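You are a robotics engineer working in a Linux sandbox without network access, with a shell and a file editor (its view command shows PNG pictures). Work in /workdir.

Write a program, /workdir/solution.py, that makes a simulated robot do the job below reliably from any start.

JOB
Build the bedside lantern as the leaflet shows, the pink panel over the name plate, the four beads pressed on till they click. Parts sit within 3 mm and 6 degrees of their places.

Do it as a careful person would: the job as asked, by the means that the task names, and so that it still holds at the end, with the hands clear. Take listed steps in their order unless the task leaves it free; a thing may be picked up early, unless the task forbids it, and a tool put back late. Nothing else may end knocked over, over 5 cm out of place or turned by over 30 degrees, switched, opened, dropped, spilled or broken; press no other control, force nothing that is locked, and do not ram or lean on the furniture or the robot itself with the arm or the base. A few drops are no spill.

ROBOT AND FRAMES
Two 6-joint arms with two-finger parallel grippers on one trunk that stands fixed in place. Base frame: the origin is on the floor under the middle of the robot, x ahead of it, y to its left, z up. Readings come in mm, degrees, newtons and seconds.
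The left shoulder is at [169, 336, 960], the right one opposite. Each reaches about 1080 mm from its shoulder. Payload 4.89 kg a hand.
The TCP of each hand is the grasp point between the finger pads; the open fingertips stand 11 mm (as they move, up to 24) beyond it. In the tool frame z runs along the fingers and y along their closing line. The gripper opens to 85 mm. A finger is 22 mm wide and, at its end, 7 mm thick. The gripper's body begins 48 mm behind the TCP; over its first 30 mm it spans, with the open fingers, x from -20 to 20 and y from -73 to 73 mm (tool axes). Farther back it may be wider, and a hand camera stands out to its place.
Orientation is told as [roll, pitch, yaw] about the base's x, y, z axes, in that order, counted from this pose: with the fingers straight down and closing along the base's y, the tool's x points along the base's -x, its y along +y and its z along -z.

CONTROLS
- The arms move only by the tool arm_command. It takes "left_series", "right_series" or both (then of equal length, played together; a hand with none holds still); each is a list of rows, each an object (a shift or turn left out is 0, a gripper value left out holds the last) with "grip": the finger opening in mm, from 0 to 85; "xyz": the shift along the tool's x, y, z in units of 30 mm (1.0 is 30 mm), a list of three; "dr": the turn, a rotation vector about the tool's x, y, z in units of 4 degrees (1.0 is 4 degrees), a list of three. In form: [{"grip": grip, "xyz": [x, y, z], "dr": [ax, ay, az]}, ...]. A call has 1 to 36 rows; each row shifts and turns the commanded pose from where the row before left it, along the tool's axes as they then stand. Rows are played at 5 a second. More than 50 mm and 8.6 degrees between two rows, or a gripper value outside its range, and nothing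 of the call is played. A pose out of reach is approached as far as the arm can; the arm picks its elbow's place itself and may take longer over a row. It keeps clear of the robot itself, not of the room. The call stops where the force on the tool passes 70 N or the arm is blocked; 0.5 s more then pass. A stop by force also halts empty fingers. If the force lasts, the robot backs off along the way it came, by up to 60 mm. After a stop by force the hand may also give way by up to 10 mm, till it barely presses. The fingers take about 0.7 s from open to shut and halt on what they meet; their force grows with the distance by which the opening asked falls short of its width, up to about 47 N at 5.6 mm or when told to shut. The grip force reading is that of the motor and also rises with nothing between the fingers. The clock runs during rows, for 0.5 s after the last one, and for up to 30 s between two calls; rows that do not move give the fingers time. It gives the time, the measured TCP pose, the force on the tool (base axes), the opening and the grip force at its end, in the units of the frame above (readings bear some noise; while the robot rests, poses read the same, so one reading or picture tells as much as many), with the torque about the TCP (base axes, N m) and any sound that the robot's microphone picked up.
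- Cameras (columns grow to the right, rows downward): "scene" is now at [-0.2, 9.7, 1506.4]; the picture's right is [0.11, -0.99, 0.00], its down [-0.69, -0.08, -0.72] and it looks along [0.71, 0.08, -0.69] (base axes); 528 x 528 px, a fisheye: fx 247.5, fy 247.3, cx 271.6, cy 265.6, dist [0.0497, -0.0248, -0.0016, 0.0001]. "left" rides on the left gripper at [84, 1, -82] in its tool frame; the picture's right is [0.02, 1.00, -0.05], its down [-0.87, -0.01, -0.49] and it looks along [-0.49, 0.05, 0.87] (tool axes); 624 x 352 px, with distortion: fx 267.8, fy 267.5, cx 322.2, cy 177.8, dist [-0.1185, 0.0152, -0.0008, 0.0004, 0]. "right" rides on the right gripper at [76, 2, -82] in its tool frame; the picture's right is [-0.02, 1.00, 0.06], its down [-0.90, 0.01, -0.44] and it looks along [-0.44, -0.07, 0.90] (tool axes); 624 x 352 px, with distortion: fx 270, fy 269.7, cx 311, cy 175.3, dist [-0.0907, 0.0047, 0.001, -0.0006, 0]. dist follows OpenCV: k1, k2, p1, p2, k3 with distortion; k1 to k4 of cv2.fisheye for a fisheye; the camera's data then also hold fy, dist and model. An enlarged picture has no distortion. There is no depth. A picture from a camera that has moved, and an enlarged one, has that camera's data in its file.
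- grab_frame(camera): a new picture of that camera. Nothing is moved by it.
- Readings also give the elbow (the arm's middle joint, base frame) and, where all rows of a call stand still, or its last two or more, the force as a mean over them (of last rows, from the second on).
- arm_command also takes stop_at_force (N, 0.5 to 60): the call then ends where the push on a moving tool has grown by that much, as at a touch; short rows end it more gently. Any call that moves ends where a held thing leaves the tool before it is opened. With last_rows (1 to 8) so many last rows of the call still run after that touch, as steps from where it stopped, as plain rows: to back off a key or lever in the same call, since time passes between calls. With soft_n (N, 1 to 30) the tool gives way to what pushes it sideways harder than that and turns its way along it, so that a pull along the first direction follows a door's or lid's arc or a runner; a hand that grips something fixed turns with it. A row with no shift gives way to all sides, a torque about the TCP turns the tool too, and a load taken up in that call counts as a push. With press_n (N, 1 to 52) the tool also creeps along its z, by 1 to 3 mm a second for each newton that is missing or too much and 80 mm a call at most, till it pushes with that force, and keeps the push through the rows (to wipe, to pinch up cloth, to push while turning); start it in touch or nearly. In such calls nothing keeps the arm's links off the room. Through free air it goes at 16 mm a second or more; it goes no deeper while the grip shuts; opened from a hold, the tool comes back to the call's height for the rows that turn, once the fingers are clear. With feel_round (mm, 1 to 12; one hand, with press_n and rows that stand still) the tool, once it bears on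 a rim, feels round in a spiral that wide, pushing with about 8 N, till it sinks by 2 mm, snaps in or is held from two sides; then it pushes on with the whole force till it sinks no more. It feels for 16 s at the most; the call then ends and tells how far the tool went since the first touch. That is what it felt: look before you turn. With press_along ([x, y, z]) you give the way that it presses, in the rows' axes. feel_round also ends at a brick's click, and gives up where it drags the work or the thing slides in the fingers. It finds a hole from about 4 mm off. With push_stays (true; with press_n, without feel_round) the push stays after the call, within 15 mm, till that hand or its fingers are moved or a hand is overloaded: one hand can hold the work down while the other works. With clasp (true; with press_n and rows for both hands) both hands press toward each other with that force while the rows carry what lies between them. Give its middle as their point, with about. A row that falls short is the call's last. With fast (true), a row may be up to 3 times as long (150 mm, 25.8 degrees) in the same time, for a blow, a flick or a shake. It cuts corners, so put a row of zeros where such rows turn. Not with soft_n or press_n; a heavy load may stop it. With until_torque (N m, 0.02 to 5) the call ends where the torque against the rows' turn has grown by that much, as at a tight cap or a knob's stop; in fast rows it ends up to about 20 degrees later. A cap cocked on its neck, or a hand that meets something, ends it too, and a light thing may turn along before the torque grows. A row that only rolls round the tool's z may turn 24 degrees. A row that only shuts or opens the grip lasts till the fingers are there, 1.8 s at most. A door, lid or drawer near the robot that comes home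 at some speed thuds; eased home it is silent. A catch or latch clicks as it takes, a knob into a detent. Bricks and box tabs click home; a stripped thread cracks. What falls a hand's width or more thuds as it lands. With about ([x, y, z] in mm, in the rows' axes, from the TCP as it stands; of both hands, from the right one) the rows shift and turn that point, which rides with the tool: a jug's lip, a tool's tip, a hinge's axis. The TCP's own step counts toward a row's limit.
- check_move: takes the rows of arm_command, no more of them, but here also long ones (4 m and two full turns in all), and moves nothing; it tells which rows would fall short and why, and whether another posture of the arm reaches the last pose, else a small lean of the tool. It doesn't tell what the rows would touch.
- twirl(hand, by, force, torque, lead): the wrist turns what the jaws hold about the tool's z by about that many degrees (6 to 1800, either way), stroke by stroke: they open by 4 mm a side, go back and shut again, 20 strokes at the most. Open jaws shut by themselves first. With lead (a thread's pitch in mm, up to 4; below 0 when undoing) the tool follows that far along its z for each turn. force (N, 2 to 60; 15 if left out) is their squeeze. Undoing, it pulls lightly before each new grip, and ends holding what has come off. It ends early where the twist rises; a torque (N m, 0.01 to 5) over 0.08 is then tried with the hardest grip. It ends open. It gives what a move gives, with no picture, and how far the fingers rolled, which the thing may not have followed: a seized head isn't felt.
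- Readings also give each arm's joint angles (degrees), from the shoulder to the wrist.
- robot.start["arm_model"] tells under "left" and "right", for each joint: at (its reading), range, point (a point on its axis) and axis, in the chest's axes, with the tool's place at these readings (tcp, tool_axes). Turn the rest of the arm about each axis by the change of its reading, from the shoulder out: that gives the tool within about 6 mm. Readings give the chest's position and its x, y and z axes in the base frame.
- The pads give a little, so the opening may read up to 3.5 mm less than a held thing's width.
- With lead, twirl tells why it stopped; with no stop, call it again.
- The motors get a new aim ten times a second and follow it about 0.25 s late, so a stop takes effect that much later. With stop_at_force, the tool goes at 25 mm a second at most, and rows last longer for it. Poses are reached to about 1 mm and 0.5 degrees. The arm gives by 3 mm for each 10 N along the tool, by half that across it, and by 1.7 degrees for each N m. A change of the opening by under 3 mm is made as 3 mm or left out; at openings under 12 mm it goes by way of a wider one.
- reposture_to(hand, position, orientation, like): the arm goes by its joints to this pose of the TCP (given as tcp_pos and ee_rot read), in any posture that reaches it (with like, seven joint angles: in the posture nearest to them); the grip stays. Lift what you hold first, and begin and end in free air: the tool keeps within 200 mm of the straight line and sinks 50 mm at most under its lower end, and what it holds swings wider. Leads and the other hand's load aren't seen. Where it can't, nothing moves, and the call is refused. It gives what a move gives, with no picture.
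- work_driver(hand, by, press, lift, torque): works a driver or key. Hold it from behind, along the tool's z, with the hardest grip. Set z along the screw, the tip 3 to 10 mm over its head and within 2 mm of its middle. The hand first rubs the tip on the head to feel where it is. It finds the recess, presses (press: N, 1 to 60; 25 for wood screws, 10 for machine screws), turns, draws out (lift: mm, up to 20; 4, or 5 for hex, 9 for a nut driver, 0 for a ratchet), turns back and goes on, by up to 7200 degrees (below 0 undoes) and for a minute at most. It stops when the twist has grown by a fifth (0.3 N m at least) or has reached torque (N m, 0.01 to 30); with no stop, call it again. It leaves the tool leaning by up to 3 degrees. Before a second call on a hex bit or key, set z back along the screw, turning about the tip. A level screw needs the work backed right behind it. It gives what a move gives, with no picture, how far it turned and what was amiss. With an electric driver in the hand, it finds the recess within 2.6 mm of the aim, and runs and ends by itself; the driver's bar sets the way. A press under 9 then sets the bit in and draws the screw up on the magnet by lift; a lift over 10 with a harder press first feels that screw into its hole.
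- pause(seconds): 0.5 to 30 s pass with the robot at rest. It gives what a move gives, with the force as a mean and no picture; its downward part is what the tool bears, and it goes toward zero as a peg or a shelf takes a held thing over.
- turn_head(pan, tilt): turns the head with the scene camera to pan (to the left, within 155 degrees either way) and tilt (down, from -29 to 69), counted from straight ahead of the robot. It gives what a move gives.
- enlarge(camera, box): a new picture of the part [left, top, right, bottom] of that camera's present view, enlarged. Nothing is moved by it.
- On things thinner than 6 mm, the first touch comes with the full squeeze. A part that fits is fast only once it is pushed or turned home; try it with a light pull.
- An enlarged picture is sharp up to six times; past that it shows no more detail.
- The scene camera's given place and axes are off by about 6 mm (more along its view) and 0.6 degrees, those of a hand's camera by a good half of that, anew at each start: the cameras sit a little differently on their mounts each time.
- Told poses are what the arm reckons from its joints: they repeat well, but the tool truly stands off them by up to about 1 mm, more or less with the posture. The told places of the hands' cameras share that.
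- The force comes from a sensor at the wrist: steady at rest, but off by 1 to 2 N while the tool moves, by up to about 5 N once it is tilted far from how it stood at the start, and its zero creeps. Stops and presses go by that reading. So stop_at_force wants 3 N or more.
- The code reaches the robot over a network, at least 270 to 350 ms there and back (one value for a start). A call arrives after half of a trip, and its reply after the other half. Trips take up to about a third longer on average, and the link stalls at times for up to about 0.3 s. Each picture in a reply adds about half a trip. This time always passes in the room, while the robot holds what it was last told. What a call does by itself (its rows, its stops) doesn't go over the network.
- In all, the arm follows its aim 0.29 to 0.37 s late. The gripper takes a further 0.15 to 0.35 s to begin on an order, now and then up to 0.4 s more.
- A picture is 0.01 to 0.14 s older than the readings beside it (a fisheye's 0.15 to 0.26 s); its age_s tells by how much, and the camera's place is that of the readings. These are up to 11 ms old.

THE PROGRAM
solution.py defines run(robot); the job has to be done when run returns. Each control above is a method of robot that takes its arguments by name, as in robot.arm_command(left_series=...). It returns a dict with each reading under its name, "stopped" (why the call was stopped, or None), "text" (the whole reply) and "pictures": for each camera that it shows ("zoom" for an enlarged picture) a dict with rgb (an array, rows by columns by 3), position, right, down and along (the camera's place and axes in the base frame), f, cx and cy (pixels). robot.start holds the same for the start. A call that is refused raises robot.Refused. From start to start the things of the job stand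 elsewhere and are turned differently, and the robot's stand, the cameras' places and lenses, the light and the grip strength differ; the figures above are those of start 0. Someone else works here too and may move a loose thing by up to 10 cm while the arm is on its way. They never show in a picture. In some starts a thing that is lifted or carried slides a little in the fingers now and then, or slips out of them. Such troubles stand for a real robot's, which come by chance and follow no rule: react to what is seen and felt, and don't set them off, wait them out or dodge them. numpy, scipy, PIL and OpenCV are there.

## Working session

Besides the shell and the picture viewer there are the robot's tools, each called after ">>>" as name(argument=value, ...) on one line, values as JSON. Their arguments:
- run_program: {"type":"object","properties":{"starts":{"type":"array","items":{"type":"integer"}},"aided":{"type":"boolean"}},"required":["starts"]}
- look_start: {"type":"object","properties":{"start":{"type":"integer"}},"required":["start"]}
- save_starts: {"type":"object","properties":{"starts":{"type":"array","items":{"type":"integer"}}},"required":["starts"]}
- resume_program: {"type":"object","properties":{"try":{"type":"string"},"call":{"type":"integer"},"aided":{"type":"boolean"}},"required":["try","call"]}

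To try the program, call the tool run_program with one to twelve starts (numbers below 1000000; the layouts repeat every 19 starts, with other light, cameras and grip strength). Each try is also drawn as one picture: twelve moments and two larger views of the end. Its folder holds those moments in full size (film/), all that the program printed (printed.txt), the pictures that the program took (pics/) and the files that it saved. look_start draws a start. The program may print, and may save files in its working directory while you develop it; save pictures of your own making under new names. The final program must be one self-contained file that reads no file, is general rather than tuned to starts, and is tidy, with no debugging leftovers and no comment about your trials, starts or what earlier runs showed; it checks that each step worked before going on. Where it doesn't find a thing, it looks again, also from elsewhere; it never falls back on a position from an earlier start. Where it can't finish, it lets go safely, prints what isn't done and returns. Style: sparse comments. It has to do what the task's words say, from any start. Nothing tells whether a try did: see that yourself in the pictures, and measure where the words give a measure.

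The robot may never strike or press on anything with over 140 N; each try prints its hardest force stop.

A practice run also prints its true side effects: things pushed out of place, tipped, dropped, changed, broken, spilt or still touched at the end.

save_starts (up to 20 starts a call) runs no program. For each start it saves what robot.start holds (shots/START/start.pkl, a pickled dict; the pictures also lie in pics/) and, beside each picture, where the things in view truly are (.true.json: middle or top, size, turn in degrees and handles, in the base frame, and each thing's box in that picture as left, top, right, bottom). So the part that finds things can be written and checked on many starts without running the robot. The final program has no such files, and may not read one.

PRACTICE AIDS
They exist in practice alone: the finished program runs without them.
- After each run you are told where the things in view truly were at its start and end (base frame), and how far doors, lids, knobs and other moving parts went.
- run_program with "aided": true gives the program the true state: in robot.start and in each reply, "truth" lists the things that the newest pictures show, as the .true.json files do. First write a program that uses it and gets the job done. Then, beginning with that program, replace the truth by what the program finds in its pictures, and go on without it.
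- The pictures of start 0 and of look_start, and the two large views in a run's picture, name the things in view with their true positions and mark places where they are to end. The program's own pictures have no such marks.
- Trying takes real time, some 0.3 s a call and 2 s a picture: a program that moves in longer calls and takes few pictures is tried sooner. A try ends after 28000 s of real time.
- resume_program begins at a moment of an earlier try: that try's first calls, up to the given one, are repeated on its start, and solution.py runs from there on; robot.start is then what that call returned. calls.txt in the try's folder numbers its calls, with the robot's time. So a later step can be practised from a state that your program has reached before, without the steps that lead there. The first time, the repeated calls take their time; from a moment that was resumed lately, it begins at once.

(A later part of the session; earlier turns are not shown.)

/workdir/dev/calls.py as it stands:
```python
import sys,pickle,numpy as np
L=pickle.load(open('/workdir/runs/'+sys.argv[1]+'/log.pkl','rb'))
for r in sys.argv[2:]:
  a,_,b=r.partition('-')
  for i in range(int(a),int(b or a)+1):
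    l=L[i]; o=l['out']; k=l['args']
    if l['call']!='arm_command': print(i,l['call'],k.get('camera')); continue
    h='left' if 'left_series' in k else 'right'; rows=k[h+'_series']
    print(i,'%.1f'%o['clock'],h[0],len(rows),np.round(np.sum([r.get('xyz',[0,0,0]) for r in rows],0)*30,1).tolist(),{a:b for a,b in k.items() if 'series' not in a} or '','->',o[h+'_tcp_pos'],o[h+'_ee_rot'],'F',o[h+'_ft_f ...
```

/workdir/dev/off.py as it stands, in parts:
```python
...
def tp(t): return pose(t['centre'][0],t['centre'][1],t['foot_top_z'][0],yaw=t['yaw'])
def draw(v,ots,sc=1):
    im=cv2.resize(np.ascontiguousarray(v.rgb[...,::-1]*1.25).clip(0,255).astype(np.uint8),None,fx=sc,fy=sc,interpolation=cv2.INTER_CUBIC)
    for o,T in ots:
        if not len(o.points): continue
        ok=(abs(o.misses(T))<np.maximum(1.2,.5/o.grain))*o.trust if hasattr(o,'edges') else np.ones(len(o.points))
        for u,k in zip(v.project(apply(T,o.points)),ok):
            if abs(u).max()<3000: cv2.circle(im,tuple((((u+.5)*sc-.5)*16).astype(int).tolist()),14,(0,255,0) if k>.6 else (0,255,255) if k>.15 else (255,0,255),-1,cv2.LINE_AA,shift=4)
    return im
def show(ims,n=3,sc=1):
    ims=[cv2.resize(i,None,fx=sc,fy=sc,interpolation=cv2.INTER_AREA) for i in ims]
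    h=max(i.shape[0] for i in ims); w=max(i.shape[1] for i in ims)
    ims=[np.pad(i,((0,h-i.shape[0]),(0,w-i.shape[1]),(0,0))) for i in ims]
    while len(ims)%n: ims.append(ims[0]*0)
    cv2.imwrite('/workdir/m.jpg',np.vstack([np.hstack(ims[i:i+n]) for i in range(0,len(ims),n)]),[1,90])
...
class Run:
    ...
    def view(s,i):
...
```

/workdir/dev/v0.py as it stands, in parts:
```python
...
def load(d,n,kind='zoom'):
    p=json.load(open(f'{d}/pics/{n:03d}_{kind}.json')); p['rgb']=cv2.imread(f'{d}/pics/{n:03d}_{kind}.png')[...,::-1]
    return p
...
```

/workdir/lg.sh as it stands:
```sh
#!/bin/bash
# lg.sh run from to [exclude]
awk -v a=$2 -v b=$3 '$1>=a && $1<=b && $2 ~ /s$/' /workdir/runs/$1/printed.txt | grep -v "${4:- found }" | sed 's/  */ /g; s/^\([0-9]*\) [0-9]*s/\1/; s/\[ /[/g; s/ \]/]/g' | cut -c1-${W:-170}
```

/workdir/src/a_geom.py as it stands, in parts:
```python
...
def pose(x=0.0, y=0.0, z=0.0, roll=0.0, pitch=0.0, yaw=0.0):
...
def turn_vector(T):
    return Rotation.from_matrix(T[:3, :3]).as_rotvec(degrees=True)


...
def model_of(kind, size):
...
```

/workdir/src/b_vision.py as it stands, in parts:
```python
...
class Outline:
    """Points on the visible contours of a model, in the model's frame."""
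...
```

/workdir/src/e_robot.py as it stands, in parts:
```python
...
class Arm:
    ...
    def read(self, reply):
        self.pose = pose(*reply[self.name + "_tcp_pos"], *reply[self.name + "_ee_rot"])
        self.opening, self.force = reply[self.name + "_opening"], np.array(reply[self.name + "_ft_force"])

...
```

View /workdir/start0/pics/000_scene.png

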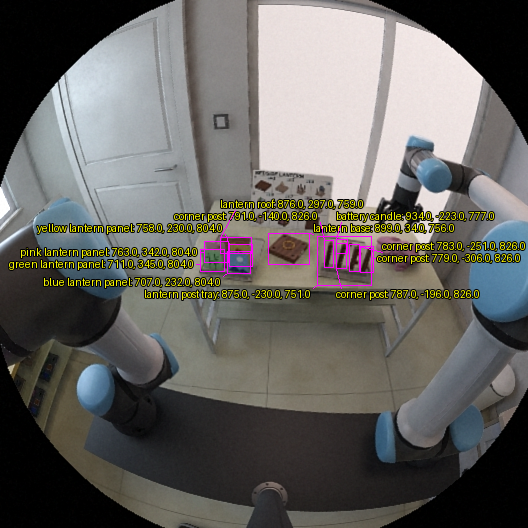

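```bash
cd /workdir && ./lg.sh 008_start13 40 400 'found\|says' | head -150
```

```text
43 adjust left [1.76 -1.3 -0.] [-0.19 0.03 0.15] [701.4 -55.51 748.86] 1.0622 [0.94 0.97 0.99 0.98]
45 rise -2.1456857000181344
54 adjust left [2.33 -2.07 1.48] [-0.18 -0.07 0.19] [701.27 -55.54 746.72] 1.0639 [0.93 0.96 0.98 0.98 0.95 0.98 0.88 0.88]
54 plate [(-0.09652108, 180), (-0.0858209, 90), (-0.029257054, 270), (0.8088224, 0)]
58 fetch candle right cost 12 [727.85 -321.63 751.02] yaw 0 lean 0
62 seen [728.9 -321.15 752.33] [0. 0. 0.] 0.97 | err [-0.1 -0.15 1.14] tilt 0
67 held [-0.68 -0.34 -0.1 0.1 -0.47 0.] 0.88/0.91 | err [-0.39 -0.25 0.83] tilt 0
67 lantern 0.97 [-0.43 0.69 -0. 0. 0. -0.35] ba0.6/0.97
67 mouth [0. 0. 0.] -0.0 | err [-0.45 0.08 -0.36] tilt 0
69 inserted True short 1.3 [-0.4 -0.4 0.5]
70 lantern 0.97 [-0.06 -0.28 0.09 0. 0. 0.02] ba0.8/0.97
73 lantern 0.96 [0.33 0.07 0.13 0. 0. -0.] ba0.9/0.97 ca0.8/0.94
73 placed [0.77 -0.24 0.] tilt 0.0 | err [0.09 0.09 -0.47] tilt 0
73 fetch post right cost 1 [519.59 -377.38 754.09] yaw 75 lean 0
77 seen [519.64 -377.05 753.52] [-0.02 0.2 -0.] 0.89 | err [-0.08 0.98 -1.5] tilt 0
83 held [-0.08 -0.62 0.34 0.14 -0.13 0.01] 0.90/0.83 | err [0.7 0.41 -0.57] tilt 0
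83 lantern 0.99 [-0.02 0.56 -0.17 0. 0. -0.] ba0.4/1.00 ca0.3/1.00
83 mouth [0. 0. 0.] -0.0 | err [-0.77 0.37 -0.31] tilt 0
86 inserted True short -0.6 [0. -0.1 0.9]
87 lantern 0.97 [-0.16 -0.1 0.05 0. 0. 0.03] ba0.8/0.98 ca0.8/0.96
90 lantern 0.87 [0.03 0.14 0.15 0. 0. -0.] ba0.3/1.00 ca0.7/0.88 po0.9/0.73
90 placed [-0. 0. 0.] tilt 0.1 | err [-0.44 0.36 -0.42] tilt 0
90 fetch post right cost 3 [533.11 -325.34 754.07] yaw 75 lean 1
94 seen [532.86 -323.93 753.34] [-0.23 0.36 -0.] 0.90 | err [0.36 0.39 -1.68] tilt 0
100 held [-0.22 -0.27 0.47 0.38 1.71 -0.04] 0.81/0.78 | err [-0.39 0.98 -0.17] tilt 0
100 lantern 0.99 [-0.08 -0.95 0.03 0. 0. -0.08] ba0.4/0.99 ca0.2/1.00
100 mouth [0. 0. 0.] 0.0 | err [0.12 0.08 -0.08] tilt 0
102 inserted True short 18.8 [-0.5 -0.2 0.5]
102 RETRY post True 18.8
105 held [-0.03 -0.05 -0.24 0.05 0.02 -0.] 0.80/0.81 | err [-0.34 1.38 -0.96] tilt 2
105 lantern 0.99 [0.06 -0.09 0.02 0. 0. -0.02] ba0.4/1.00 ca0.2/1.00
105 mouth [0. 0. 0.] 0.0 | err [0.22 0.12 -0.06] tilt 0
107 inserted True short 18.2 [-0.6 0.1 0.7]
107 RETRY post True 18.2
110 held [0.17 0.02 0.3 0. -0. 0.] 0.81/0.77 | err [0.27 1.48 -0.55] tilt 2
110 lantern 0.99 [-0.1 -0.05 0.04 0. 0. 0.02] ba0.4/1.00 ca0.2/1.00
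110 mouth [0. 0. 0.] 0.0 | err [0.26 0.02 -0.03] tilt 0
112 inserted True short 18.6 [-0.5 -0.3 0.3]
112 RETRY post True 18.6
113 GAVE UP post
116 lantern 0.87 [0.07 -0.13 0.15 0. 0. -0.01] ba0.3/1.00 ca0.7/0.92 po0.9/0.72
116 placed [-0. -0. 0.] tilt 0.2 | err [-0. 0.34 -0.19] tilt 0
116 fetch post right cost 2 [546.99 -270.45 753.81] yaw 74 lean 0
120 seen [546.95 -269.96 753.67] [-0.03 0.22 -0.] 0.90 | err [0.25 0.08 -1.35] tilt 0
125 held [0.73 -0.3 0.92 0.35 0.38 -0.03] 0.80/0.83 | err [0.1 0.49 -0.12] tilt 0
125 lantern 0.98 [0.62 0.18 -0.03 0. 0. 0.04] ba0.4/0.99 ca0.2/1.00
125 mouth [0. -0. 0.] 0.0 | err [0.27 0.71 0.08] tilt 0
128 inserted True short 0.1 [-0.4 -0.1 1.2]
129 lantern 0.91 [-0.45 0.33 -0.21 0. 0. 0.02] ba0.4/0.99 ca0.8/0.88 po0.1/0.54
132 lantern 0.84 [0.84 -0.22 0.16 0. 0. 0.03] ba0.3/0.98 ca0.7/0.88 po0.9/0.67
132 placed [-0. 0. 0.] tilt 0.3 | err [0.52 0.87 -0.28] tilt 0
132 fetch post right cost 3 [560.65 -217.89 753.87] yaw -16 lean 1
136 seen [559.89 -215.69 752.59] [0.49 0.71 0.] 0.94 | err [-0.12 0.63 -2.44] tilt 0
141 held [1.27 -0.24 1.49 0.25 0.02 -0.03] 0.80/0.86 | err [1.48 0.2 -0.86] tilt 1
141 lantern 0.91 [0.02 0.59 -0.54 0. 0. -0.12] ba0.3/1.00 ca0.2/1.00 po0.9/0.83
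141 mouth [-0. 0. 0.] -0.0 | err [-0.39 1.18 -0.5] tilt 0
144 inserted True short 0.1 [-0.4 0.3 0.6]
145 lantern 0.85 [-0.73 0.07 -0.45 0. 0. 0.03] ba0.4/0.98 ca0.8/1.00 po0.1/0.30 po0.3/0.82 po0.9/0.83
148 lantern 0.84 [0.58 -0.18 0.11 0. 0. -0.] ba0.2/0.99 ca0.7/1.00 po0.9/0.78 po0.9/0.74
148 placed [0. 0. 0.] tilt 0.2 | err [0.89 0.35 -1.15] tilt 0
152 fetch green left cost 10 [636.61 275.53 753.42] yaw 86 lean 2
156 seen [633.33 272.51 756.04] [0.13 2.77 0.] 0.99 | err [0.2 0.37 2.49] tilt 3
162 held [-0.24 0.2 -0.86 0.08 0.18 -0.07] 0.61/0.93 | err [0.42 0.65 1.37] tilt 0
162 lantern 0.83 [-0.15 -0.82 -0.01 0. 0. 0.48] ba0.2/0.98 ca0.8/1.00 po0.9/0.68 po0.9/0.82 po0.9/0.87 po0.7/0.71
162 mouth [0.45 -0.09 -0.] -0.1 | err [0.51 0.8 -0.85] tilt 0
166 inserted True short 2.6 [0. 0.3 0.1]
167 lantern 0.85 [-0.51 0.37 0.01 0. 0. -0.09] ba0.4/0.82 ca0.8/0.88 po1.0/0.83 po0.5/0.92 po0.5/0.87
170 lantern 0.85 [0.06 -0.15 -0.19 0. 0. 0.04] ba0.4/0.96 ca0.8/0.94 po0.9/0.75 po0.9/0.73 po0.9/0.89 po0.9/0.80 gr0.3/1.00
170 placed [0. 0.01 0.] tilt 0.0 | err [0.36 1.27 -1.65] tilt 0
170 fetch blue left cost 16 [620.56 161.34 753.73] yaw -95 lean 4
174 seen [623.16 160.07 754.32] [0.09 2.38 -0.] 1.00 | err [0.63 -0.02 0.79] tilt 2
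180 held [-0.39 0.28 0.55 0.06 0.29 -0.07] 0.60/0.95 | err [0.39 0.52 1.28] tilt 0
180 lantern 0.86 [0.24 -0.27 -0.05 0. 0. 0.11] ba0.2/0.98 ca0.8/0.95 po0.6/0.74 po0.9/0.62 po0.9/0.89 po0.9/0.93 gr0.4/1.00
180 mouth [0.07 -0.24 -0.] -0.2 | err [0.54 0.59 -1.08] tilt 0
184 inserted True short 2.5 [-0.2 0.6 0.5]
185 lantern 0.86 [-0.19 0.4 0.27 0. 0. -0.12] ba0.3/0.99 ca0.7/0.83 po0.4/0.79 po1.0/0.77 po0.5/0.92 gr0.4/1.00
188 lantern 0.80 [0.12 -0.05 0.11 0. 0. -0.] ba0.4/0.97 ca0.8/0.86 po0.8/0.75 po0.9/0.69 po0.9/0.59 po0.9/0.85 gr0.4/0.97 bl0.3/1.00
188 placed [-0. 0.09 0.] tilt 0.2 | err [-0.7 -0.1 -1.32] tilt 0
188 fetch yellow left cost 13 [674.82 155.31 753.62] yaw -95 lean 2
192 seen [674.29 155.27 754.42] [-0.03 2.58 0.] 0.97 | err [-0.04 0.3 0.88] tilt 3
197 held [-0.38 0.1 0.56 0.08 0.54 -0.1] 0.62/0.93 | err [-0.13 0.33 1.38] tilt 1
197 lantern 0.83 [0.07 -0.03 -0.07 0. 0. -0.03] ba0.2/0.97 ca0.8/0.98 po0.9/0.72 po0.8/0.73 po0.7/0.77 po0.2/0.79 gr0.4/1.00 bl0.3/1.00
197 mouth [-0.18 0.12 0.] 0.2 | err [0.22 0.61 -0.77] tilt 0
201 inserted True short 2.4 [0.2 0.4 -0.3]
202 lantern 0.84 [-0.27 -0.1 0.44 0. 0. 0.04] ba0.3/1.00 ca0.7/0.86 po1.0/0.77 po0.3/0.69 po0.2/0.93 gr0.4/1.00 bl0.2/0.97
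205 lantern 0.83 [0.03 -0.16 -0.33 0. 0. -0.06] ba0.4/1.00 ca0.8/0.94 po0.9/0.56 po0.7/0.67 po0.7/0.91 po0.9/0.80 gr0.4/1.00 bl0.3/1.00 ye0.3/1.00
205 placed [0. -0.05 0.] tilt 0.1 | err [0.43 0.41 -1.29] tilt 0
205 fetch pink left cost 36 [686.97 270.79 752.94] yaw 85 lean 2
209 seen [684.93 269.56 754.34] [0.98 2.87 0.] 0.94 | err [0.91 0.54 0.83] tilt 3
214 held [0.7 -0.48 0.4 -0.13 1.23 -0.22] 0.64/0.95 | err [0.9 0.55 1.57] tilt 1
214 lantern 0.83 [0.96 -0.62 0. 0. 0. -0.05] ca0.8/1.00 po0.6/0.86 po0.6/0.79 po0.9/0.55 po0.9/0.80 gr0.3/1.00 bl0.4/1.00 ye0.3/1.00
214 mouth [-0.73 -0.2 0.02] 0.1 | err [1.15 1.26 -0.66] tilt 0
218 inserted True short 2.0 [-0.7 0.9 -0.2]
219 lantern 0.84 [-0.27 0.43 0.51 0. 0. 0.16] ba0.2/0.98 ca0.7/0.89 po0.2/0.76 po0.3/0.90 po1.0/0.69 gr0.3/1.00 bl0.4/1.00
222 lantern 0.83 [-0.51 0.01 -0.17 0. 0. -0.03] ba0.3/0.99 ca0.8/0.90 po0.5/0.88 po0.8/0.85 po0.9/0.72 po0.9/0.55 gr0.3/0.97 bl0.4/1.00 ye0.2/1.00 pi0.3/1.00
222 placed [0. -0.17 0.] tilt 0.4 | err [0.11 -0.42 -0.88] tilt 0
222 fetch roof left cost 19 [798.89 201.17 751.62] yaw -4 lean 0
227 seen [798.68 201.47 750.95] [-0.06 -0. -0.] 1.00 | err [-0.32 0.49 -0.03] tilt 0
233 held [0.41 -0.17 -0. -0.06 0.13 0.18] 0.71/0.93 | err [0.78 -0.27 0.37] tilt 0
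233 lantern 0.89 [-0.18 0.53 -0.08 0. 0. 0.] ba0.1/1.00 po0.7/0.83 po0.7/0.84 gr0.4/1.00
233 mouth [0.09 -0.07 -0.] 0.1 | err [0.11 0.37 -0.4] tilt 0
236 inserted True short -0.8 [-0.5 0.8 0.1]
237 lantern 0.75 [0.08 -0.26 -0. 0. 0. -0.01] ba0.2/1.00 po0.2/0.53 po0.2/0.60
240 lantern 0.75 [-0.03 0.06 -0.69 0. 0. -0.02] ba0.1/1.00 po0.3/0.29 po0.3/0.47 ro0.8/0.80
240 placed [-0.29 -0.33 0.] tilt 0.0 | err [0.63 0.09 0.2] tilt 0
240 fetch bead right cost 26 [589.79 -315.87 750.6] yaw -15 lean 0
245 seen [591.09 -316.82 749.39] [0. 0. 0.] 0.53 | err [1.09 0.18 -1.78] tilt 0
252 held [-0.1 -0.1 0.71 -0.01 0.16 -0.] 0.57/0.53 | err [1.62 -0.16 -0.67] tilt 0
252 lantern 0.72 [-0.26 0.25 0. 0. 0. -0.32] po0.2/0.65
252 mouth [0. -0. 0.] -0.0 | err [0.04 0.17 -1.08] tilt 0
255 inserted True short 0.2 [0. -0.2 0.9]
256 pressed 0 short -1.8 [-2.5 -2.3 35.4]
257 lantern 0.83 [-0.27 0.06 0.16 0. 0. -0.15] ba0.2/1.00 po0.2/0.61 po0.2/0.87 ro0.3/0.77
260 lantern 0.83 [0.06 -0.19 -0.24 0. 0. 0.] ba0.2/1.00 po0.2/0.57 po0.2/0.82 ro0.3/0.81 be1.0/0.77
260 placed [-0.09 -0.39 0.] tilt 0.0 | err [0.99 0.04 -1.68] tilt 0
260 fetch bead right cost 27 [620.87 -333.03 750.33] yaw 0 lean 0
264 seen [622.81 -332.8 748.66] [0. 0. 0.] 0.54 | err [1.81 0.2 -2.51] tilt 0
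270 held [-0.9 -0.33 1.06 -0.01 0.35 -0.] 0.63/0.44 | err [1.17 0.57 -1.25] tilt 0
270 lantern 0.66 [-0.18 -0.07 0.06 0. 0. -0.02] po0.2/0.57
270 mouth [0. 0. -0.] 0.0 | err [0.2 -0.24 -1.11] tilt 0
273 inserted True short -0.2 [-0.2 -0.2 1.3]
274 pressed 0 short -1.7 [-3.1 -2.6 37.6]
275 lantern 0.87 [0.44 -0.33 0.66 0. 0. 0.17] ba0.2/1.00 po0.1/0.86 po0.2/0.76 ro0.3/0.83
278 lantern 0.84 [0.08 -0.02 -0.11 0. 0. -0.03] ba0.2/1.00 po0.1/0.84 po0.1/0.75 ro0.3/0.84 be0.6/0.78 be1.0/0.70
278 placed [0.01 -0.58 0.] tilt 0.0 | err [1.06 0.55 -1.07] tilt 0
278 fetch bead right cost 29 [636.32 -407.13 750.58] yaw 60 lean 0
282 seen [637.7 -405.51 748.82] [0. 0. 0.] 0.48 | err [0.7 1.49 -2.35] tilt 0
288 held [-0.53 -0.18 0.65 -0.01 0.3 0.] 0.58/0.51 | err [1.72 0.07 -1.8] tilt 0
288 lantern 0.77 [0.19 0.46 -0.09 0. 0. -0.08] po0.2/0.69
288 mouth [-0. 0. -0.] -0.0 | err [0.16 0.48 -0.64] tilt 0
291 inserted True short -0.5 [0.1 -0.1 1.1]
292 pressed 0 short -2.1 [-0.9 -1.4 33.7]
293 lantern 0.72 [-0.12 0.01 -0.35 0. 0. -0.01] ro0.3/0.75 be0.2/1.00
296 lantern 0.77 [0.01 -0.43 0.12 0. 0. 0.35] po0.2/0.60 ro0.2/1.00 be1.0/0.65
296 placed [0.08 -0.7 0.] tilt 0.0 | err [1.18 0.46 -1.38] tilt 0
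296 fetch bead right cost 36 [724.87 -421.73 750.64] yaw -15 lean 0
300 seen [727.84 -421.85 748.52] [0. 0. 0.] 0.55 | err [1.84 -0.85 -2.64] tilt 0
306 held [0.22 -1.2 -0.46 -0.06 -0.67 -0.] 0.70/0.22 | err [2.64 0.73 -3.3] tilt 0
306 lantern 0.75 [-0.09 0.56 -0.02 0. 0. -0.25] po0.2/0.65
306 mouth [0. 0. 0.] -0.0 | err [0.01 0.29 -0.88] tilt 0
309 inserted False short -1.8 [0.5 -0.6 5.]
310 pressed 0 short -4.1 [0.4 -2. 32.2]
310 RETRY bead False -4.1
314 held [0.83 -0.77 -0.82 -0.04 -0.29 -0.] 0.70/0.26 | err [4.37 0.09 -5.04] tilt 0
314 lantern 0.00 [0.37 -0.23 0.01 0. 0. 0.07] po0.2/0.00
314 LANTERN LOST
316 lantern 0.28 [-0.12 0.07 -0.01 0. 0. -0.15] po0.2/0.00 ro0.4/0.40 be1.0/0.00
316 lantern 0.02 [-0.09 0.16 -0.01 0. 0. -0.27] ba0.2/0.01 po0.3/0.00 ro0.7/0.03 be1.0/0.00 be0.4/0.00 be1.0/0.00
316 lantern 0.26 [-0.11 0.16 -0.01 0. 0. -0.14] po0.2/0.00 ro0.5/0.39 be0.3/0.00 be1.0/0.00
316 lantern 0.28 [-0.59 0.28 0. 0. 0. 0.17] po0.2/0.00 ro0.6/0.42 be0.9/0.08 be1.0/0.00
```

```bash
cd /workdir && cat > dev/b1.py <<'E'
exec(open('/workdir/dev/off.py').read())
ims=[]
for d,ii in (('008_start13',(245,252,260,300,306,278)),):
    R=Run(d)
    for i in ii:
        v=R.view(i); s=R.size; ots=[]
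        for t in v.truth:
            if 'bead' in t['name']:
                T=tp(t); ots.append((Outline(v,model_of('bead',s),T,spacing=12),T))
        print(i,[(t['centre'],t['size'],t['foot_top_z'],t['tilt']) for t in v.truth if 'bead' in t['name']][:2])
        ims.append(draw(v,ots))
show(ims,2)
E
python3 dev/b1.py
```

```text
245 [([621.0, -333.0, 761.0], [19.0, 19.0, 20.0], [751.0, 771.0], 0), ([725.0, -421.0, 761.0], [19.0, 19.0, 20.0], [751.0, 771.0], 0)]
252 [([621.0, -333.0, 761.0], [19.0, 19.0, 20.0], [751.0, 771.0], 0), ([725.0, -421.0, 761.0], [19.0, 19.0, 20.0], [751.0, 771.0], 0)]
260 [([621.0, -333.0, 761.0], [19.0, 19.0, 20.0], [751.0, 771.0], 0), ([725.0, -421.0, 761.0], [19.0, 19.0, 20.0], [751.0, 771.0], 0)]
300 [([646.0, -103.0, 917.0], [19.0, 19.0, 20.0], [907.0, 927.0], 0), ([726.0, -421.0, 761.0], [19.0, 19.0, 20.0], [751.0, 771.0], 0)]
306 [([646.0, -103.0, 917.0], [19.0, 19.0, 20.0], [907.0, 927.0], 0), ([762.0, -7.0, 946.0], [19.0, 19.0, 20.0], [936.0, 956.0], 0)]
278 [([646.0, -103.0, 917.0], [19.0, 19.0, 20.0], [907.0, 927.0], 0), ([726.0, -421.0, 761.0], [19.0, 19.0, 20.0], [751.0, 771.0], 0)]
```

View /workdir/m.jpg

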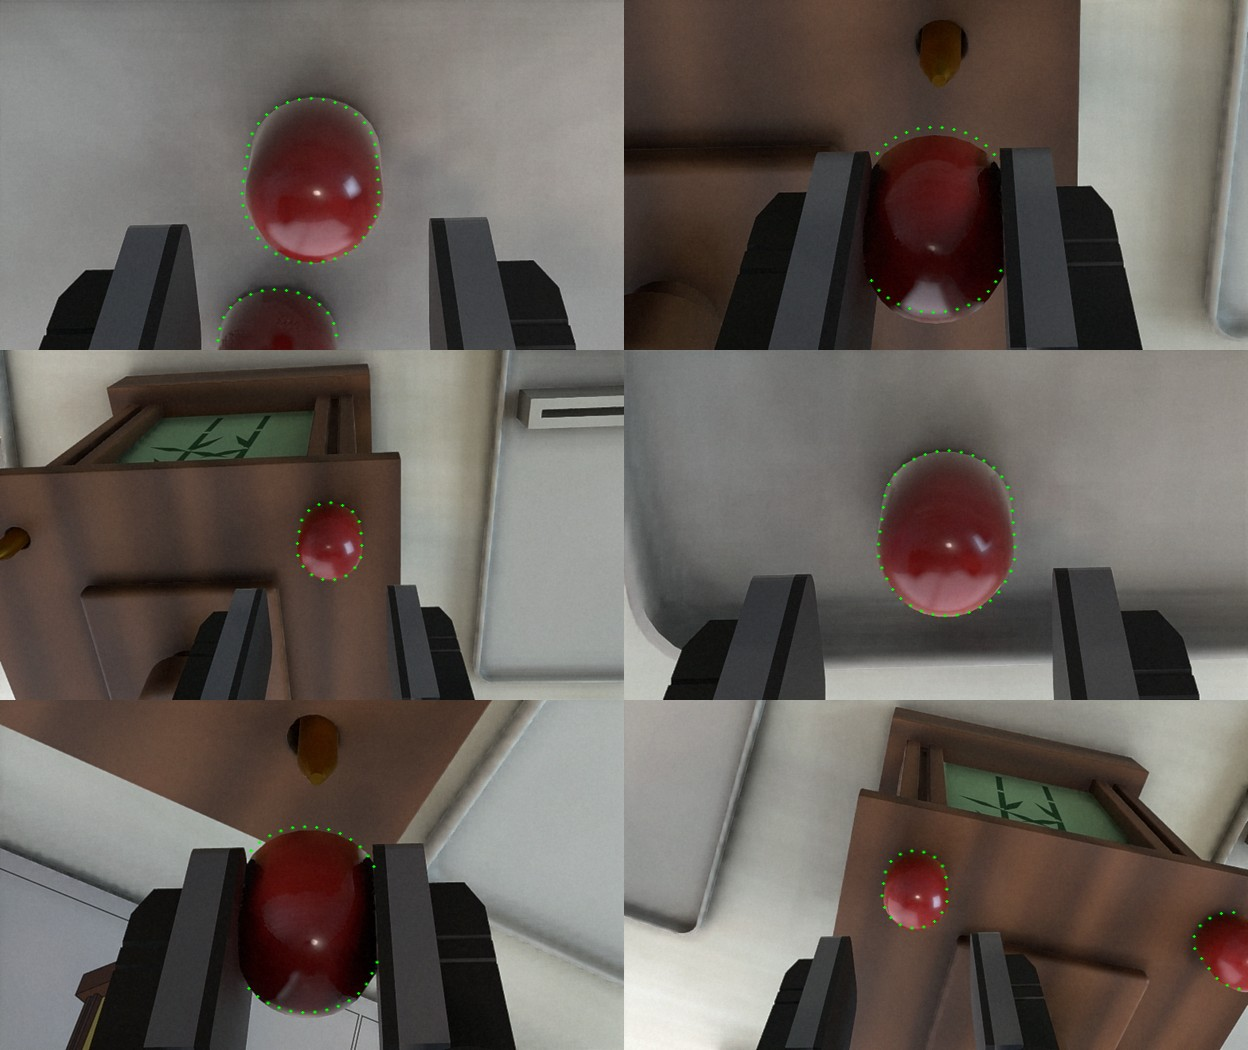

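```bash
cd /workdir && python3 dev/calls.py 008_start13 83-89 100-104 163-169 252-259 | cut -c1-200; python3 - <<'E'
import pickle
L=pickle.load(open('/workdir/runs/008_start13/log.pkl','rb'))
for i in (102,256,258): print(L[i]['out']['text'][:700].split('clock')[0]); print(L[i]['out']['stopped'])
print(L[256]['out'].keys())
E
```

```text
83 enlarge right
84 186.8 r 8 [27.0, 1.1, 36.0]  -> [652.9, -2.0, 911.2] [-0.5, 0.0, 85.6] F [-0.1, -0.1, 0.3] op 19.3 
85 189.0 r 6 [-0.7, 0.2, 9.9] {'stop_at_force': 5} -> [653.3, -0.9, 901.2] [0.0, 0.0, 85.1] F [-0.3, -0.3, 0.3] op 19.3 
86 192.0 r 11 [0.4, 0.4, 18.1] {'stop_at_force': 5} -> [653.3, -1.1, 887.5] [0.0, 0.0, 85.5] F [0.0, -0.1, 0.9] op 19.3 stopped in row 11 
87 enlarge right
88 194.3 r 2 [0, 0, 0]  -> [653.3, -1.1, 887.6] [0.0, 0.0, 85.5] F [-0.1, 0.1, 0.3] op 37.3 
89 196.3 r 5 [-0.0, 0.0, -93.0]  -> [653.5, -0.9, 980.9] [0.0, 0.0, 85.5] F [-0.1, 0.0, -0.9] op 37.3 
100 enlarge right
101 225.3 r 8 [28.1, 0.6, 35.8]  -> [645.6, -102.7, 911.5] [0.0, -1.4, -94.9] F [-0.3, -0.2, -0.3] op 19.3 
102 227.4 r 7 [-0.0, 0.7, 10.3] {'stop_at_force': 5} -> [646.8, -102.5, 906.8] [-0.5, -2.0, -94.4] F [-0.5, -0.2, 0.5] op 19.3 stopped in row 6 (
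103 229.0 r 3 [-0.3, -0.1, -8.4]  -> [646.3, -102.3, 914.6] [-0.5, -1.9, -94.4] F [-0.1, -0.4, -1.2] op 19.3 
104 231.1 r 5 [-28.4, -0.4, -31.0]  -> [644.0, -130.0, 946.7] [-0.4, -1.9, -94.9] F [-0.1, -0.1, -0.8] op 19.3 
163 359.1 l 7 [-1.2, 14.4, 22.4]  -> [649.9, -52.6, 1014.6] [0.0, -0.1, -94.2] F [-0.1, 0.4, -0.4] op 3.2 
164 361.5 l 7 [0.2, 0.3, 10.0] {'stop_at_force': 5} -> [650.5, -52.4, 1004.3] [0.0, -0.1, -94.7] F [-0.6, 0.6, -0.2] op 3.2 
165 367.3 l 24 [0.6, -0.1, 113.1] {'stop_at_force': 8} -> [650.1, -52.3, 891.6] [-0.1, 0.0, -94.2] F [0.0, 0.8, -0.5] op 3.2 
166 369.0 l 6 [0.3, 0.2, 9.4] {'stop_at_force': 5} -> [650.2, -52.8, 889.8] [0.0, 0.0, -94.2] F [0.0, 0.3, 0.1] op 3.2 stopped in row 4 (
167 enlarge left
168 371.5 l 2 [0, 0, 0]  -> [650.2, -52.8, 889.8] [-0.1, 0.0, -94.2] F [0.0, 0.3, -0.2] op 20.9 
169 373.2 l 4 [-0.0, -0.1, -68.5]  -> [650.4, -52.1, 958.5] [-0.3, -0.2, -94.2] F [-0.2, 0.8, -0.6] op 20.9 
252 enlarge right
253 557.3 r 5 [7.6, 0.4, 12.8]  -> [655.8, -1.4, 946.4] [0.0, -0.3, -4.9] F [0.1, 0.1, 0.2] op 18.4 
254 559.7 r 7 [0.3, 0.3, 10.2] {'stop_at_force': 5} -> [655.0, -1.2, 936.0] [0.0, -0.3, -4.9] F [-0.2, -0.3, 0.6] op 18.4 
255 561.7 r 6 [-0.5, 0.1, 9.9] {'stop_at_force': 5} -> [655.3, -1.0, 931.3] [0.0, -0.3, -4.4] F [0.0, -0.2, 0.9] op 18.4 stopped in row 6 (
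256 565.1 r 12 [-0.2, -0.1, 20.2] {'stop_at_force': 52} -> [656.7, -0.5, 929.3] [0.1, -0.7, -4.9] F [-2.5, -2.3, 35.4] op 18.4 
257 enlarge right
258 568.4 r 2 [0, 0, 0]  -> [657.6, -0.3, 929.4] [0.1, -0.7, -4.9] F [-0.1, -0.3, 0.3] op 29.2 
259 570.2 r 4 [-0.7, 0.1, -59.3]  -> [655.9, -1.0, 970.6] [0.1, -0.2, -4.9] F [-0.1, -0.2, -0.6] op 29.2 

stopped in row 6 (right hand): the force on the tool changed by as much as was asked; the commanded pose now lies on the row's line, as far along as the tool got

None

None
dict_keys(['stopped', 'text', 'clock', 'left_tcp_pos', 'left_ee_rot', 'left_ft_force', 'left_ft_torque', 'left_opening', 'left_finger_force', 'left_joint angles', 'left_elbow', 'right_tcp_pos', 'right_ee_rot', 'right_ft_force', 'right_ft_torque', 'right_opening', 'right_finger_force', 'right_joint angles', 'right_elbow', "right joints allow a turn about the tool's z of", 'chest position', 'chest axes', 'head pan, tilt', 'truth', 'pictures'])
```

```bash
cd /workdir && for r in 1 6 12 13 14 16; do echo == $r; ./lg.sh 008_start$r 0 400 'found' | grep 'inserted\|RETRY\|SETBACK\|fetch\|pressed' | awk '{ if ($2=="fetch") printf "\n%s %s: ", $1,$3; else if ($2=="inserted") printf "%s@%s ", $5,$1; else if ($2=="pressed") printf "P%s ", $5; else if ($2=="SETBACK") printf "SB@%s ", $1 }' | tr '\n' '|'; echo; done
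```

```text
== 1
|57 candle: 0.4@69 |73 post: -0.4@87 |91 post: -0.5@104 |108 post: -0.0@120 |124 post: -0.2@136 |153 yellow: 2.0@166 |170 pink: 1.4@184 |188 roof: -0.5@202 |206 bead: SB@211 |211 bead: SB@215 |215 bead: SB@219 |222 bead: SB@227 |227 bead: SB@231 |231 bead: SB@235 |238 bead: SB@242 |242 bead: SB@246 |246 bead: SB@250 |253 bead: SB@257 |257 bead: SB@261 |261 bead: SB@265 |268 bead: SB@272 |272 bead: SB@276 |276 bead: SB@280 |283 bead: SB@287 
== 6
|56 candle: 1.6@68 |72 post: 0.3@86 |90 post: 0.3@102 |106 post: -4.4@119 -0.9@125 |129 post: -0.3@141 |148 blue: 1.0@161 |165 green: 1.6@180 |184 yellow: 1.5@198 |202 pink: 1.8@217 |221 roof: -1.1@234 |238 bead: 1.0@253 P-1.8 |258 bead: SB@260 |260 bead: SB@264 |264 bead: SB@266 |266 bead: SB@270 |270 bead: SB@274 |274 bead: SB@276 |276 bead: SB@280 |280 bead: SB@284 |284 bead: SB@286 |286 bead: SB@290 |290 bead: SB@294 |294 bead: SB@300 
== 12
|56 candle: 0.4@68 |72 post: 6.5@84 -0.7@90 |94 post: 0.2@107 |111 post: 0.5@124 |128 post: 0.5@140 |147 blue: 3.0@160 2.1@167 |171 green: 2.5@184 |188 yellow: 5.8@202 5.0@209 4.2@216 |220 pink: 2.0@233 |237 roof: -0.2@251 |255 bead: -1.1@270 P-2.3 |275 bead: 0.1@288 P-1.2 |293 bead: 4.5@306 P3.9 3.9@314 P3.9 3.7@322 P4.0 |327 bead: SB@331 |333 bead: SB@340 |340 bead: SB@347 |347 bead: SB@354 
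== 13
|58 candle: 1.3@69 |73 post: -0.6@86 |90 post: 18.8@102 18.2@107 18.6@112 |116 post: 0.1@128 |132 post: 0.1@144 |152 green: 2.6@166 |170 blue: 2.5@184 |188 yellow: 2.4@201 |205 pink: 2.0@218 |222 roof: -0.8@236 |240 bead: 0.2@255 P-1.8 |260 bead: -0.2@273 P-1.7 |278 bead: -0.5@291 P-2.1 |296 bead: -1.8@309 P-4.1 
== 14
|56 candle: 1.5@67 |71 post: 0.5@83 |87 post: 0.2@100 |104 post: -0.0@117 |121 post: 14.4@132 5.8@138 6.6@144 |152 blue: 3.6@167 3.6@174 2.5@181 |185 green: 3.1@199 2.9@206 |210 yellow: 2.1@224 |228 pink: 2.4@243 |247 roof: -0.6@260 |264 bead: -0.5@278 P-1.9 |283 bead: -0.7@296 P-2.2 |301 bead: -1.3@314 P-1.4 |319 bead: SB@326 |326 bead: SB@330 |332 bead: SB@340 |342 bead: SB@349 
== 16
|58 candle: 4.5@69 4.7@74 5.4@79 |83 post: -0.7@95 |99 post: 0.1@111 |115 post: -0.8@128 |132 post: 16.9@144 16.0@149 15.8@154 |161 blue: 1.4@174 |178 green: SB@185 |187 green: 2.2@202 |206 yellow: 1.9@221 |225 pink: 95.2@239 95.4@245 95.8@251 |255 roof: 7.6@268 -0.8@274 |278 bead: SB@282 |282 bead: SB@290 |292 bead: SB@296 |296 bead: SB@300 |300 bead: SB@309 |313 bead: SB@317 |317 bead: SB@325 |325 bead: SB@329 |329 bead: SB@336 |336 bead: SB@343 |343 bead: SB@347 |347 bead: SB@354 |354 bead: SB@362 |362 bead: SB@366 |366 bead: SB@373 |373 bead: SB@380 
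```

```bash
cd /workdir && cat > dev/m1.py <<'E'
exec(open('/workdir/dev/off.py').read())
L=pickle.load(open('/workdir/runs/'+sys.argv[1]+'/log.pkl','rb'))
P={h:pose(*L[0]['out'][h+'_tcp_pos'],*L[0]['out'][h+'_ee_rot']) for h in('left','right')}; C=dict(P)
J={h:np.array(L[0]['out'][h+'_joint angles']) for h in P}
a,b=int(sys.argv[2]),int(sys.argv[3])
for i,l in enumerate(L):
    if l['call']!='arm_command': continue
    k=l['args']; o=l['out']; h='left' if 'left_series' in k else 'right'; D=np.eye(4)
    for r in k[h+'_series']:
        T=np.eye(4); f=np.array([-1,1,-1]); T[:3,3]=f*np.array(r.get('xyz',[0,0,0]))*30; T[:3,:3]=Rotation.from_rotvec(f*np.array(r.get('dr',[0,0,0]))*4,degrees=True).as_matrix(); D=D@T
    M=pose(*o[h+'_tcp_pos'],*o[h+'_ee_rot']); G=P[h]@D; C[h]=C[h]@D
    e=inv(G)@M; c=inv(C[h])@M; j=np.array(o[h+'_joint angles'])
    if a<=i<=b: print(i,h[0],'S' if o['stopped'] else 'f' if 'stop_at_force' in k else ' ','ask',D[:3,3].round(1),turn_vector(D).round(1),'e',e[:3,3].round(1),turn_vector(e).round(1),'cum',c[:3,3].round(1),turn_vector(c).round(1))
    if o['stopped']: C[h]=C[h].copy(); C[h][2,3]=M[2,3]
    P[h]=M; J[h]=j
E
python3 dev/m1.py 008_start13 58 150 | sed 's/  */ /g; s/\[ /[/g; s/ \]/]/g; s/-0\. /0 /g'
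```

```text
59 r ask [133. 21.9 -132.5] [-0.1 0. 3.3] e [0.2 -0.7 0.4] [-0.1 -0.1 0.1] cum [0.4 2.2 -0.8] [-0.1 0.2 0.4]
61 r ask [1. -20.3 -69.9] [0.1 0.1 -0.1] e [0.1 0.2 0.1] [-0.1 0 0.1] cum [0.4 2.2 -0.6] [-0.2 0.2 0.5]
63 r f ask [-0.3 -0.4 -63.5] [0.1 0. -0.1] e [0.3 0.5 0.6] [-0.1 0 0.1] cum [0.5 2.5 0.] [-0.3 0.2 0.6]
64 r ask [0. 0. 0.] [0. 0. 0.] e [0. 0.1 -0.7] [0. 0. -0.] cum [0.5 2.6 -0.7] [-0.3 0.2 0.6]
65 r ask [0. 0. 30.] [0. 0. -0.] e [-0.2 -0.2 0.1] [0. 0 -0.] cum [0.4 2.6 -0.6] [-0.3 0.2 0.6]
66 r ask [-3. 276.6 31.8] [0.1 0 25.5] e [1. 0. 0.4] [0.2 0 -0.] cum [0.2 3.4 -1.7] [0 0.3 0.6]
68 r ask [-27.6 0.2 -27.5] [-0.3 0.5 -0.4] e [0. -1. 1.] [0. 0.1 -0.3] cum [0.1 2.2 -0.6] [0 0.4 0.2]
69 r S ask [0.1 1. -11.] [0 -0.1 0.3] e [0 0.4 1.3] [-0.1 -0.1 0.2] cum [0 2.6 0.7] [-0.1 0.3 0.4]
71 r ask [0. 0. 0.] [0. 0. 0.] e [0.1 0 0.] [0. 0. 0.] cum [0.1 2.5 0.] [-0.1 0.3 0.4]
72 r ask [-0.6 -0.3 93.] [0 0. 0.] e [-0.3 0.1 0.5] [0. 0 -0.] cum [0.4 2.8 0.5] [-0.1 0.3 0.4]
74 r ask [-319.9 -199.8 104.3] [0. -0.5 50.1] e [0.7 -0.4 -0.4] [0.1 0.1 -0.2] cum [2.9 -1.5 2.3] [0.3 0.4 0.2]
76 r ask [-0.4 -22.4 -69.7] [0.2 0.2 -2.2] e [-0.1 0.2 0.2] [-0.2 -0.2 0.5] cum [2.5 -0.8 2.4] [0.1 0.2 0.7]
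78 r f ask [0.6 -0.1 -62.] [0.1 0 1.5] e [-0.6 -0.1 0.3] [0. 0.1 -0.5] cum [1.6 -0.9 2.7] [0.1 0.4 0.2]
79 r ask [0. 0. 0.] [0. 0. 0.] e [0 0.1 -1.] [0.1 0. 0.5] cum [1.5 -0.8 1.7] [0.2 0.4 0.7]
80 r ask [-0.1 0. 30.] [0 0. -0.] e [-0.1 0.1 0.2] [0. 0 -0.] cum [1.6 -0.7 1.9] [0.2 0.4 0.7]
81 r ask [424.1 -28. 34.] [-0.3 -0.2 10.2] e [-0.8 -1.8 0.1] [0.1 0 -0.3] cum [2.1 2. -0.9] [0.4 0.3 0.4]
82 r ask [0.8 1.8 -0.1] [-0.1 0. 0.3] e [0.6 0.1 0.] [0.1 0.1 -0.3] cum [2.7 2.1 -0.8] [0.5 0.4 0.2]
84 r ask [-27. 0.9 -36.] [-0.2 0. 0.3] e [-0.7 -0.1 -0.1] [-0.4 -0.1 0.3] cum [1.7 2.2 -0.7] [0.1 0.3 0.5]
85 r f ask [0.7 0.2 -9.9] [0.4 0.1 -0.3] e [0.4 -0.4 -0.1] [0.1 -0.1 -0.2] cum [2.1 1.8 -0.8] [0.3 0.2 0.4]
86 r S ask [-0.4 0.4 -18.1] [-0.1 0.1 0.2] e [0.2 -0.5 4.4] [0.1 -0.1 0.2] cum [2.3 1.4 3.6] [0.4 0. 0.6]
88 r ask [0. 0. 0.] [0. 0. 0.] e [0. 0. 0.1] [0. 0. 0.] cum [2.3 1.4 0.1] [0.4 0. 0.6]
89 r ask [0. 0. 93.] [0. 0. 0.] e [0.2 -0.2 0.3] [0. 0. -0.] cum [2.6 0.6 0.4] [0.4 0. 0.6]
91 r ask [-327.3 115.7 36.5] [0.1 0.6 -10.8] e [0. -0.2 0.3] [0. 0.1 0.] cum [1.9 -3.2 1.8] [0.4 0.2 0.6]
93 r ask [0.9 -21.9 -70.5] [0.2 -0.5 -1.4] e [-0.4 0.3 0.2] [0.1 0. -0.] cum [1.7 -2.3 1.8] [0.5 0.2 0.6]
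95 r f ask [1.1 -0.6 -62.1] [-0.1 0.1 1.7] e [0.1 0.2 -1.2] [-0.2 -0.2 -0.2] cum [1.5 -1.6 0.6] [0.3 -0.1 0.4]
96 r ask [0. 0. 0.] [0. 0. 0.] e [0 0. 0.2] [-0.1 0. 0.5] cum [1.5 -1.6 0.8] [0.2 -0.1 0.9]
97 r ask [-0.1 0. 30.] [0. 0 -0.] e [0.1 0. 0.5] [0 0. 0.] cum [1.6 -1.7 1.3] [0.2 -0.1 0.9]
98 r ask [215. -56.6 32.6] [0.1 0 -170.] e [0.4 0.9 -2.1] [-0.1 -0.4 -0.2] cum [-2.2 -0.1 -0.8] [-0.3 -0.3 0.7]
99 r ask [-0.4 -0.9 2.1] [0.1 0.4 0.2] e [0.5 0.8 0.2] [-0.2 0.1 -0.2] cum [-1.6 0.7 -0.6] [-0.5 -0.2 0.5]
101 r ask [-27.1 0.5 -36.1] [-0.2 -1.8 0.1] e [-0.3 -0.7 0.3] [0.4 0.3 -0.2] cum [-1.8 -0.6 -0.3] [-0.2 0.1 0.3]
102 r S ask [0. 0.7 -10.3] [-0.4 -0.3 0.2] e [-0.4 0.5 5.6] [-0.1 -0.3 0.3] cum [-2.2 -0.1 5.4] [-0.3 -0.2 0.7]
103 r ask [0.3 -0.1 8.4] [0 0 0.] e [-0.2 -0.5 -0.6] [0. 0.1 0.] cum [-2.6 -0.6 -0.5] [-0.3 -0.1 0.7]
104 r ask [28.4 -0.4 31.] [0.1 0.2 -0.3] e [0.5 0 0.2] [0 -0.2 -0.2] cum [-2.2 -0.1 -0.3] [-0.3 -0.3 0.5]
106 r ask [-28.2 0.3 -34.4] [0 0.2 0.1] e [0.3 0. 0.3] [-0.1 0.3 -0.1] cum [-1.7 -0.5 -0.2] [-0.4 0.1 0.4]
107 r S ask [-0.5 0.1 -10.3] [0.1 -0.3 0.1] e [0.1 0.3 5.1] [0. -0.3 -0.1] cum [-1.6 -0.3 4.9] [-0.3 -0.2 0.2]
108 r ask [0.3 -0.1 8.9] [0. 0 0.] e [0 0.2 -0.2] [0 0.1 0.] cum [-1.8 0 -0.2] [-0.3 -0.1 0.2]
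109 r ask [27.7 -0.6 30.7] [0 0.2 0.1] e [0.4 -0.7 -0.] [0.1 0. 0.4] cum [-1.5 -0.4 -0.1] [-0.2 -0.1 0.6]
111 r ask [-28.1 1.1 -34.8] [-0.1 0 -0.3] e [-0.3 0.3 0.3] [-0.4 0. -0.2] cum [-1.7 -0.5 0.2] [-0.6 0 0.4]
112 r S ask [0 -0.2 -10.3] [0.4 0 0.2] e [-0.1 0.2 5.4] [0.1 0. -0.2] cum [-1.8 -0.4 5.6] [-0.4 0 0.3]
113 r ask [0.3 0 8.6] [0 0. 0.] e [-0.2 -0.3 0.] [0. 0 0.] cum [-2.2 -0.6 0.1] [-0.4 0 0.3]
114 r ask [0. 0. 0.] [0. 0. 0.] e [0 0. -0.] [0 0. 0.] cum [-2.2 -0.6 0.1] [-0.4 0 0.3]
115 r ask [2. -0.3 65.9] [0 0. 0.] e [0 0.2 0.] [0. 0 -0.] cum [-2.2 0.1 0.1] [-0.4 0 0.3]
117 r ask [172.5 -106.2 30.2] [2.3 0.1 169.3] e [-0.4 -0.4 0.2] [-0.3 0.2 -0.1] cum [1.5 -1.2 1.2] [0.2 0.3 0.2]
119 r ask [1.1 -22. -70.4] [0.6 0.2 -2.3] e [0.5 0.3 -0.2] [0.4 0.1 0.3] cum [1.8 -0.6 0.9] [0.6 0.4 0.5]
121 r f ask [0.3 -0.6 -61.3] [-0.7 -0.6 2.9] e [0.3 -0.2 0.4] [-0.2 -0.2 -0.4] cum [1.7 -0.2 1.3] [0.4 0.2 0.2]
122 r ask [0. 0. 0.] [0. 0. 0.] e [0. 0. 0.1] [0. 0. 0.3] cum [1.7 -0.2 1.4] [0.4 0.2 0.5]
123 r ask [0.1 0 30.] [0. 0. -0.] e [0. 0.2 -0.4] [0 0 0.] cum [1.8 -0.2 1.] [0.4 0.2 0.5]
124 r ask [209.5 -180. 32.7] [-0.1 0.1 -79.9] e [0.3 -0.2 0.6] [0.1 0.2 0.1] cum [-0.3 3.4 -0.4] [0 0.6 0.6]
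126 r ask [-27.7 1.2 -37.1] [-0.5 -0.6 -0.] e [-0.2 0. 0.3] [-0.1 -0.3 -0.1] cum [-1. 3.1 0.2] [-0.1 0.3 0.5]
127 r f ask [0.1 0. -10.3] [0.1 0.3 0.1] e [0.1 0 -0.3] [-0.2 0.2 -0.1] cum [-1. 3. -0.1] [-0.2 0.5 0.4]
128 r S ask [-0.1 0.2 -17.8] [0.2 -0.2 0.1] e [0.4 -0.1 5.1] [-0.1 0.2 -0.1] cum [-0.7 2.9 5.] [-0.3 0.7 0.3]
130 r ask [0. 0. 0.] [0. 0. 0.] e [0. 0 0.] [-0.1 0 0.] cum [-0.8 2.9 0.] [-0.4 0.7 0.3]
131 r ask [0.3 -0.8 91.5] [0 0 -0.] e [-0.2 0 -0.3] [0 0. 0.] cum [0.1 3.5 -0.3] [-0.4 0.7 0.3]
133 r ask [-173. -100.4 36.1] [-0.1 0.5 -10.7] e [0.1 -0.2 -0.2] [-0.1 0.1 0.1] cum [0.6 2.8 2.2] [-0.6 0.6 0.4]
135 r ask [-0.2 -21.2 -70.] [1.1 0.2 -1.1] e [0.1 0.1 0.1] [-0.1 0.1 0.1] cum [0.1 2.2 2.5] [-0.7 0.8 0.5]
137 r f ask [1. -0.3 -62.7] [0 0.3 1.7] e [0.4 0.3 0.8] [0. -0.2 -0.2] cum [-0.3 1.9 3.3] [-0.6 0.6 0.3]
138 r ask [0. 0. 0.] [0. 0. 0.] e [0 0. 0.1] [-0.1 0. -0.] cum [-0.3 1.9 3.4] [-0.7 0.6 0.3]
139 r ask [-0.3 0 30.] [0 0 0.] e [0. 0. -0.2] [0.1 0. -0.] cum [0. 2.3 3.2] [-0.6 0.6 0.3]
140 r ask [160.8 256.5 34.2] [-0.4 -0.6 10.2] e [-0.6 0.6 0.4] [0.1 0. 0.] cum [-1.1 4.2 -0.9] [-0.4 0.7 0.3]
142 r ask [-27.7 -0.5 -37.8] [-0.3 0 -0.1] e [0.3 -0.4 0.5] [0.3 0. 0.1] cum [-1.2 3.3 -0.] [-0.1 0.7 0.4]
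143 r f ask [-0.3 0.4 -10.5] [-0.3 0 -0.1] e [-0.1 -0.4 0.] [-0.1 -0.1 0.1] cum [-1.4 2.9 -0.] [-0.1 0.6 0.5]
144 r S ask [0.1 0.5 -18.2] [0.1 0.1 -0.1] e [-0.2 -0.4 5.1] [-0.1 -0.1 0.1] cum [-1.8 2.5 5.] [-0.2 0.5 0.6]
146 r ask [0. 0. 0.] [0. 0. 0.] e [0 0. 0.] [0 0 0.] cum [-1.8 2.5 0.] [-0.2 0.5 0.6]
147 r ask [0.2 -0.5 91.5] [0 0 0.] e [0.2 0. 0.3] [0. 0. -0.] cum [-0.7 2.8 0.4] [-0.2 0.5 0.6]
149 r ask [-308.8 -579.6 127.2] [0.3 0.2 -25.3] e [-3.5 0.9 0.6] [-0.1 0. -0.3] cum [2.7 3.7 5.9] [-0.5 0.4 0.3]
150 r ask [3.5 -0.8 -0.6] [0.1 0 0.3] e [0.4 -0.2 0.7] [-0.1 0 0.2] cum [3.1 3.5 6.6] [-0.6 0.4 0.5]
```

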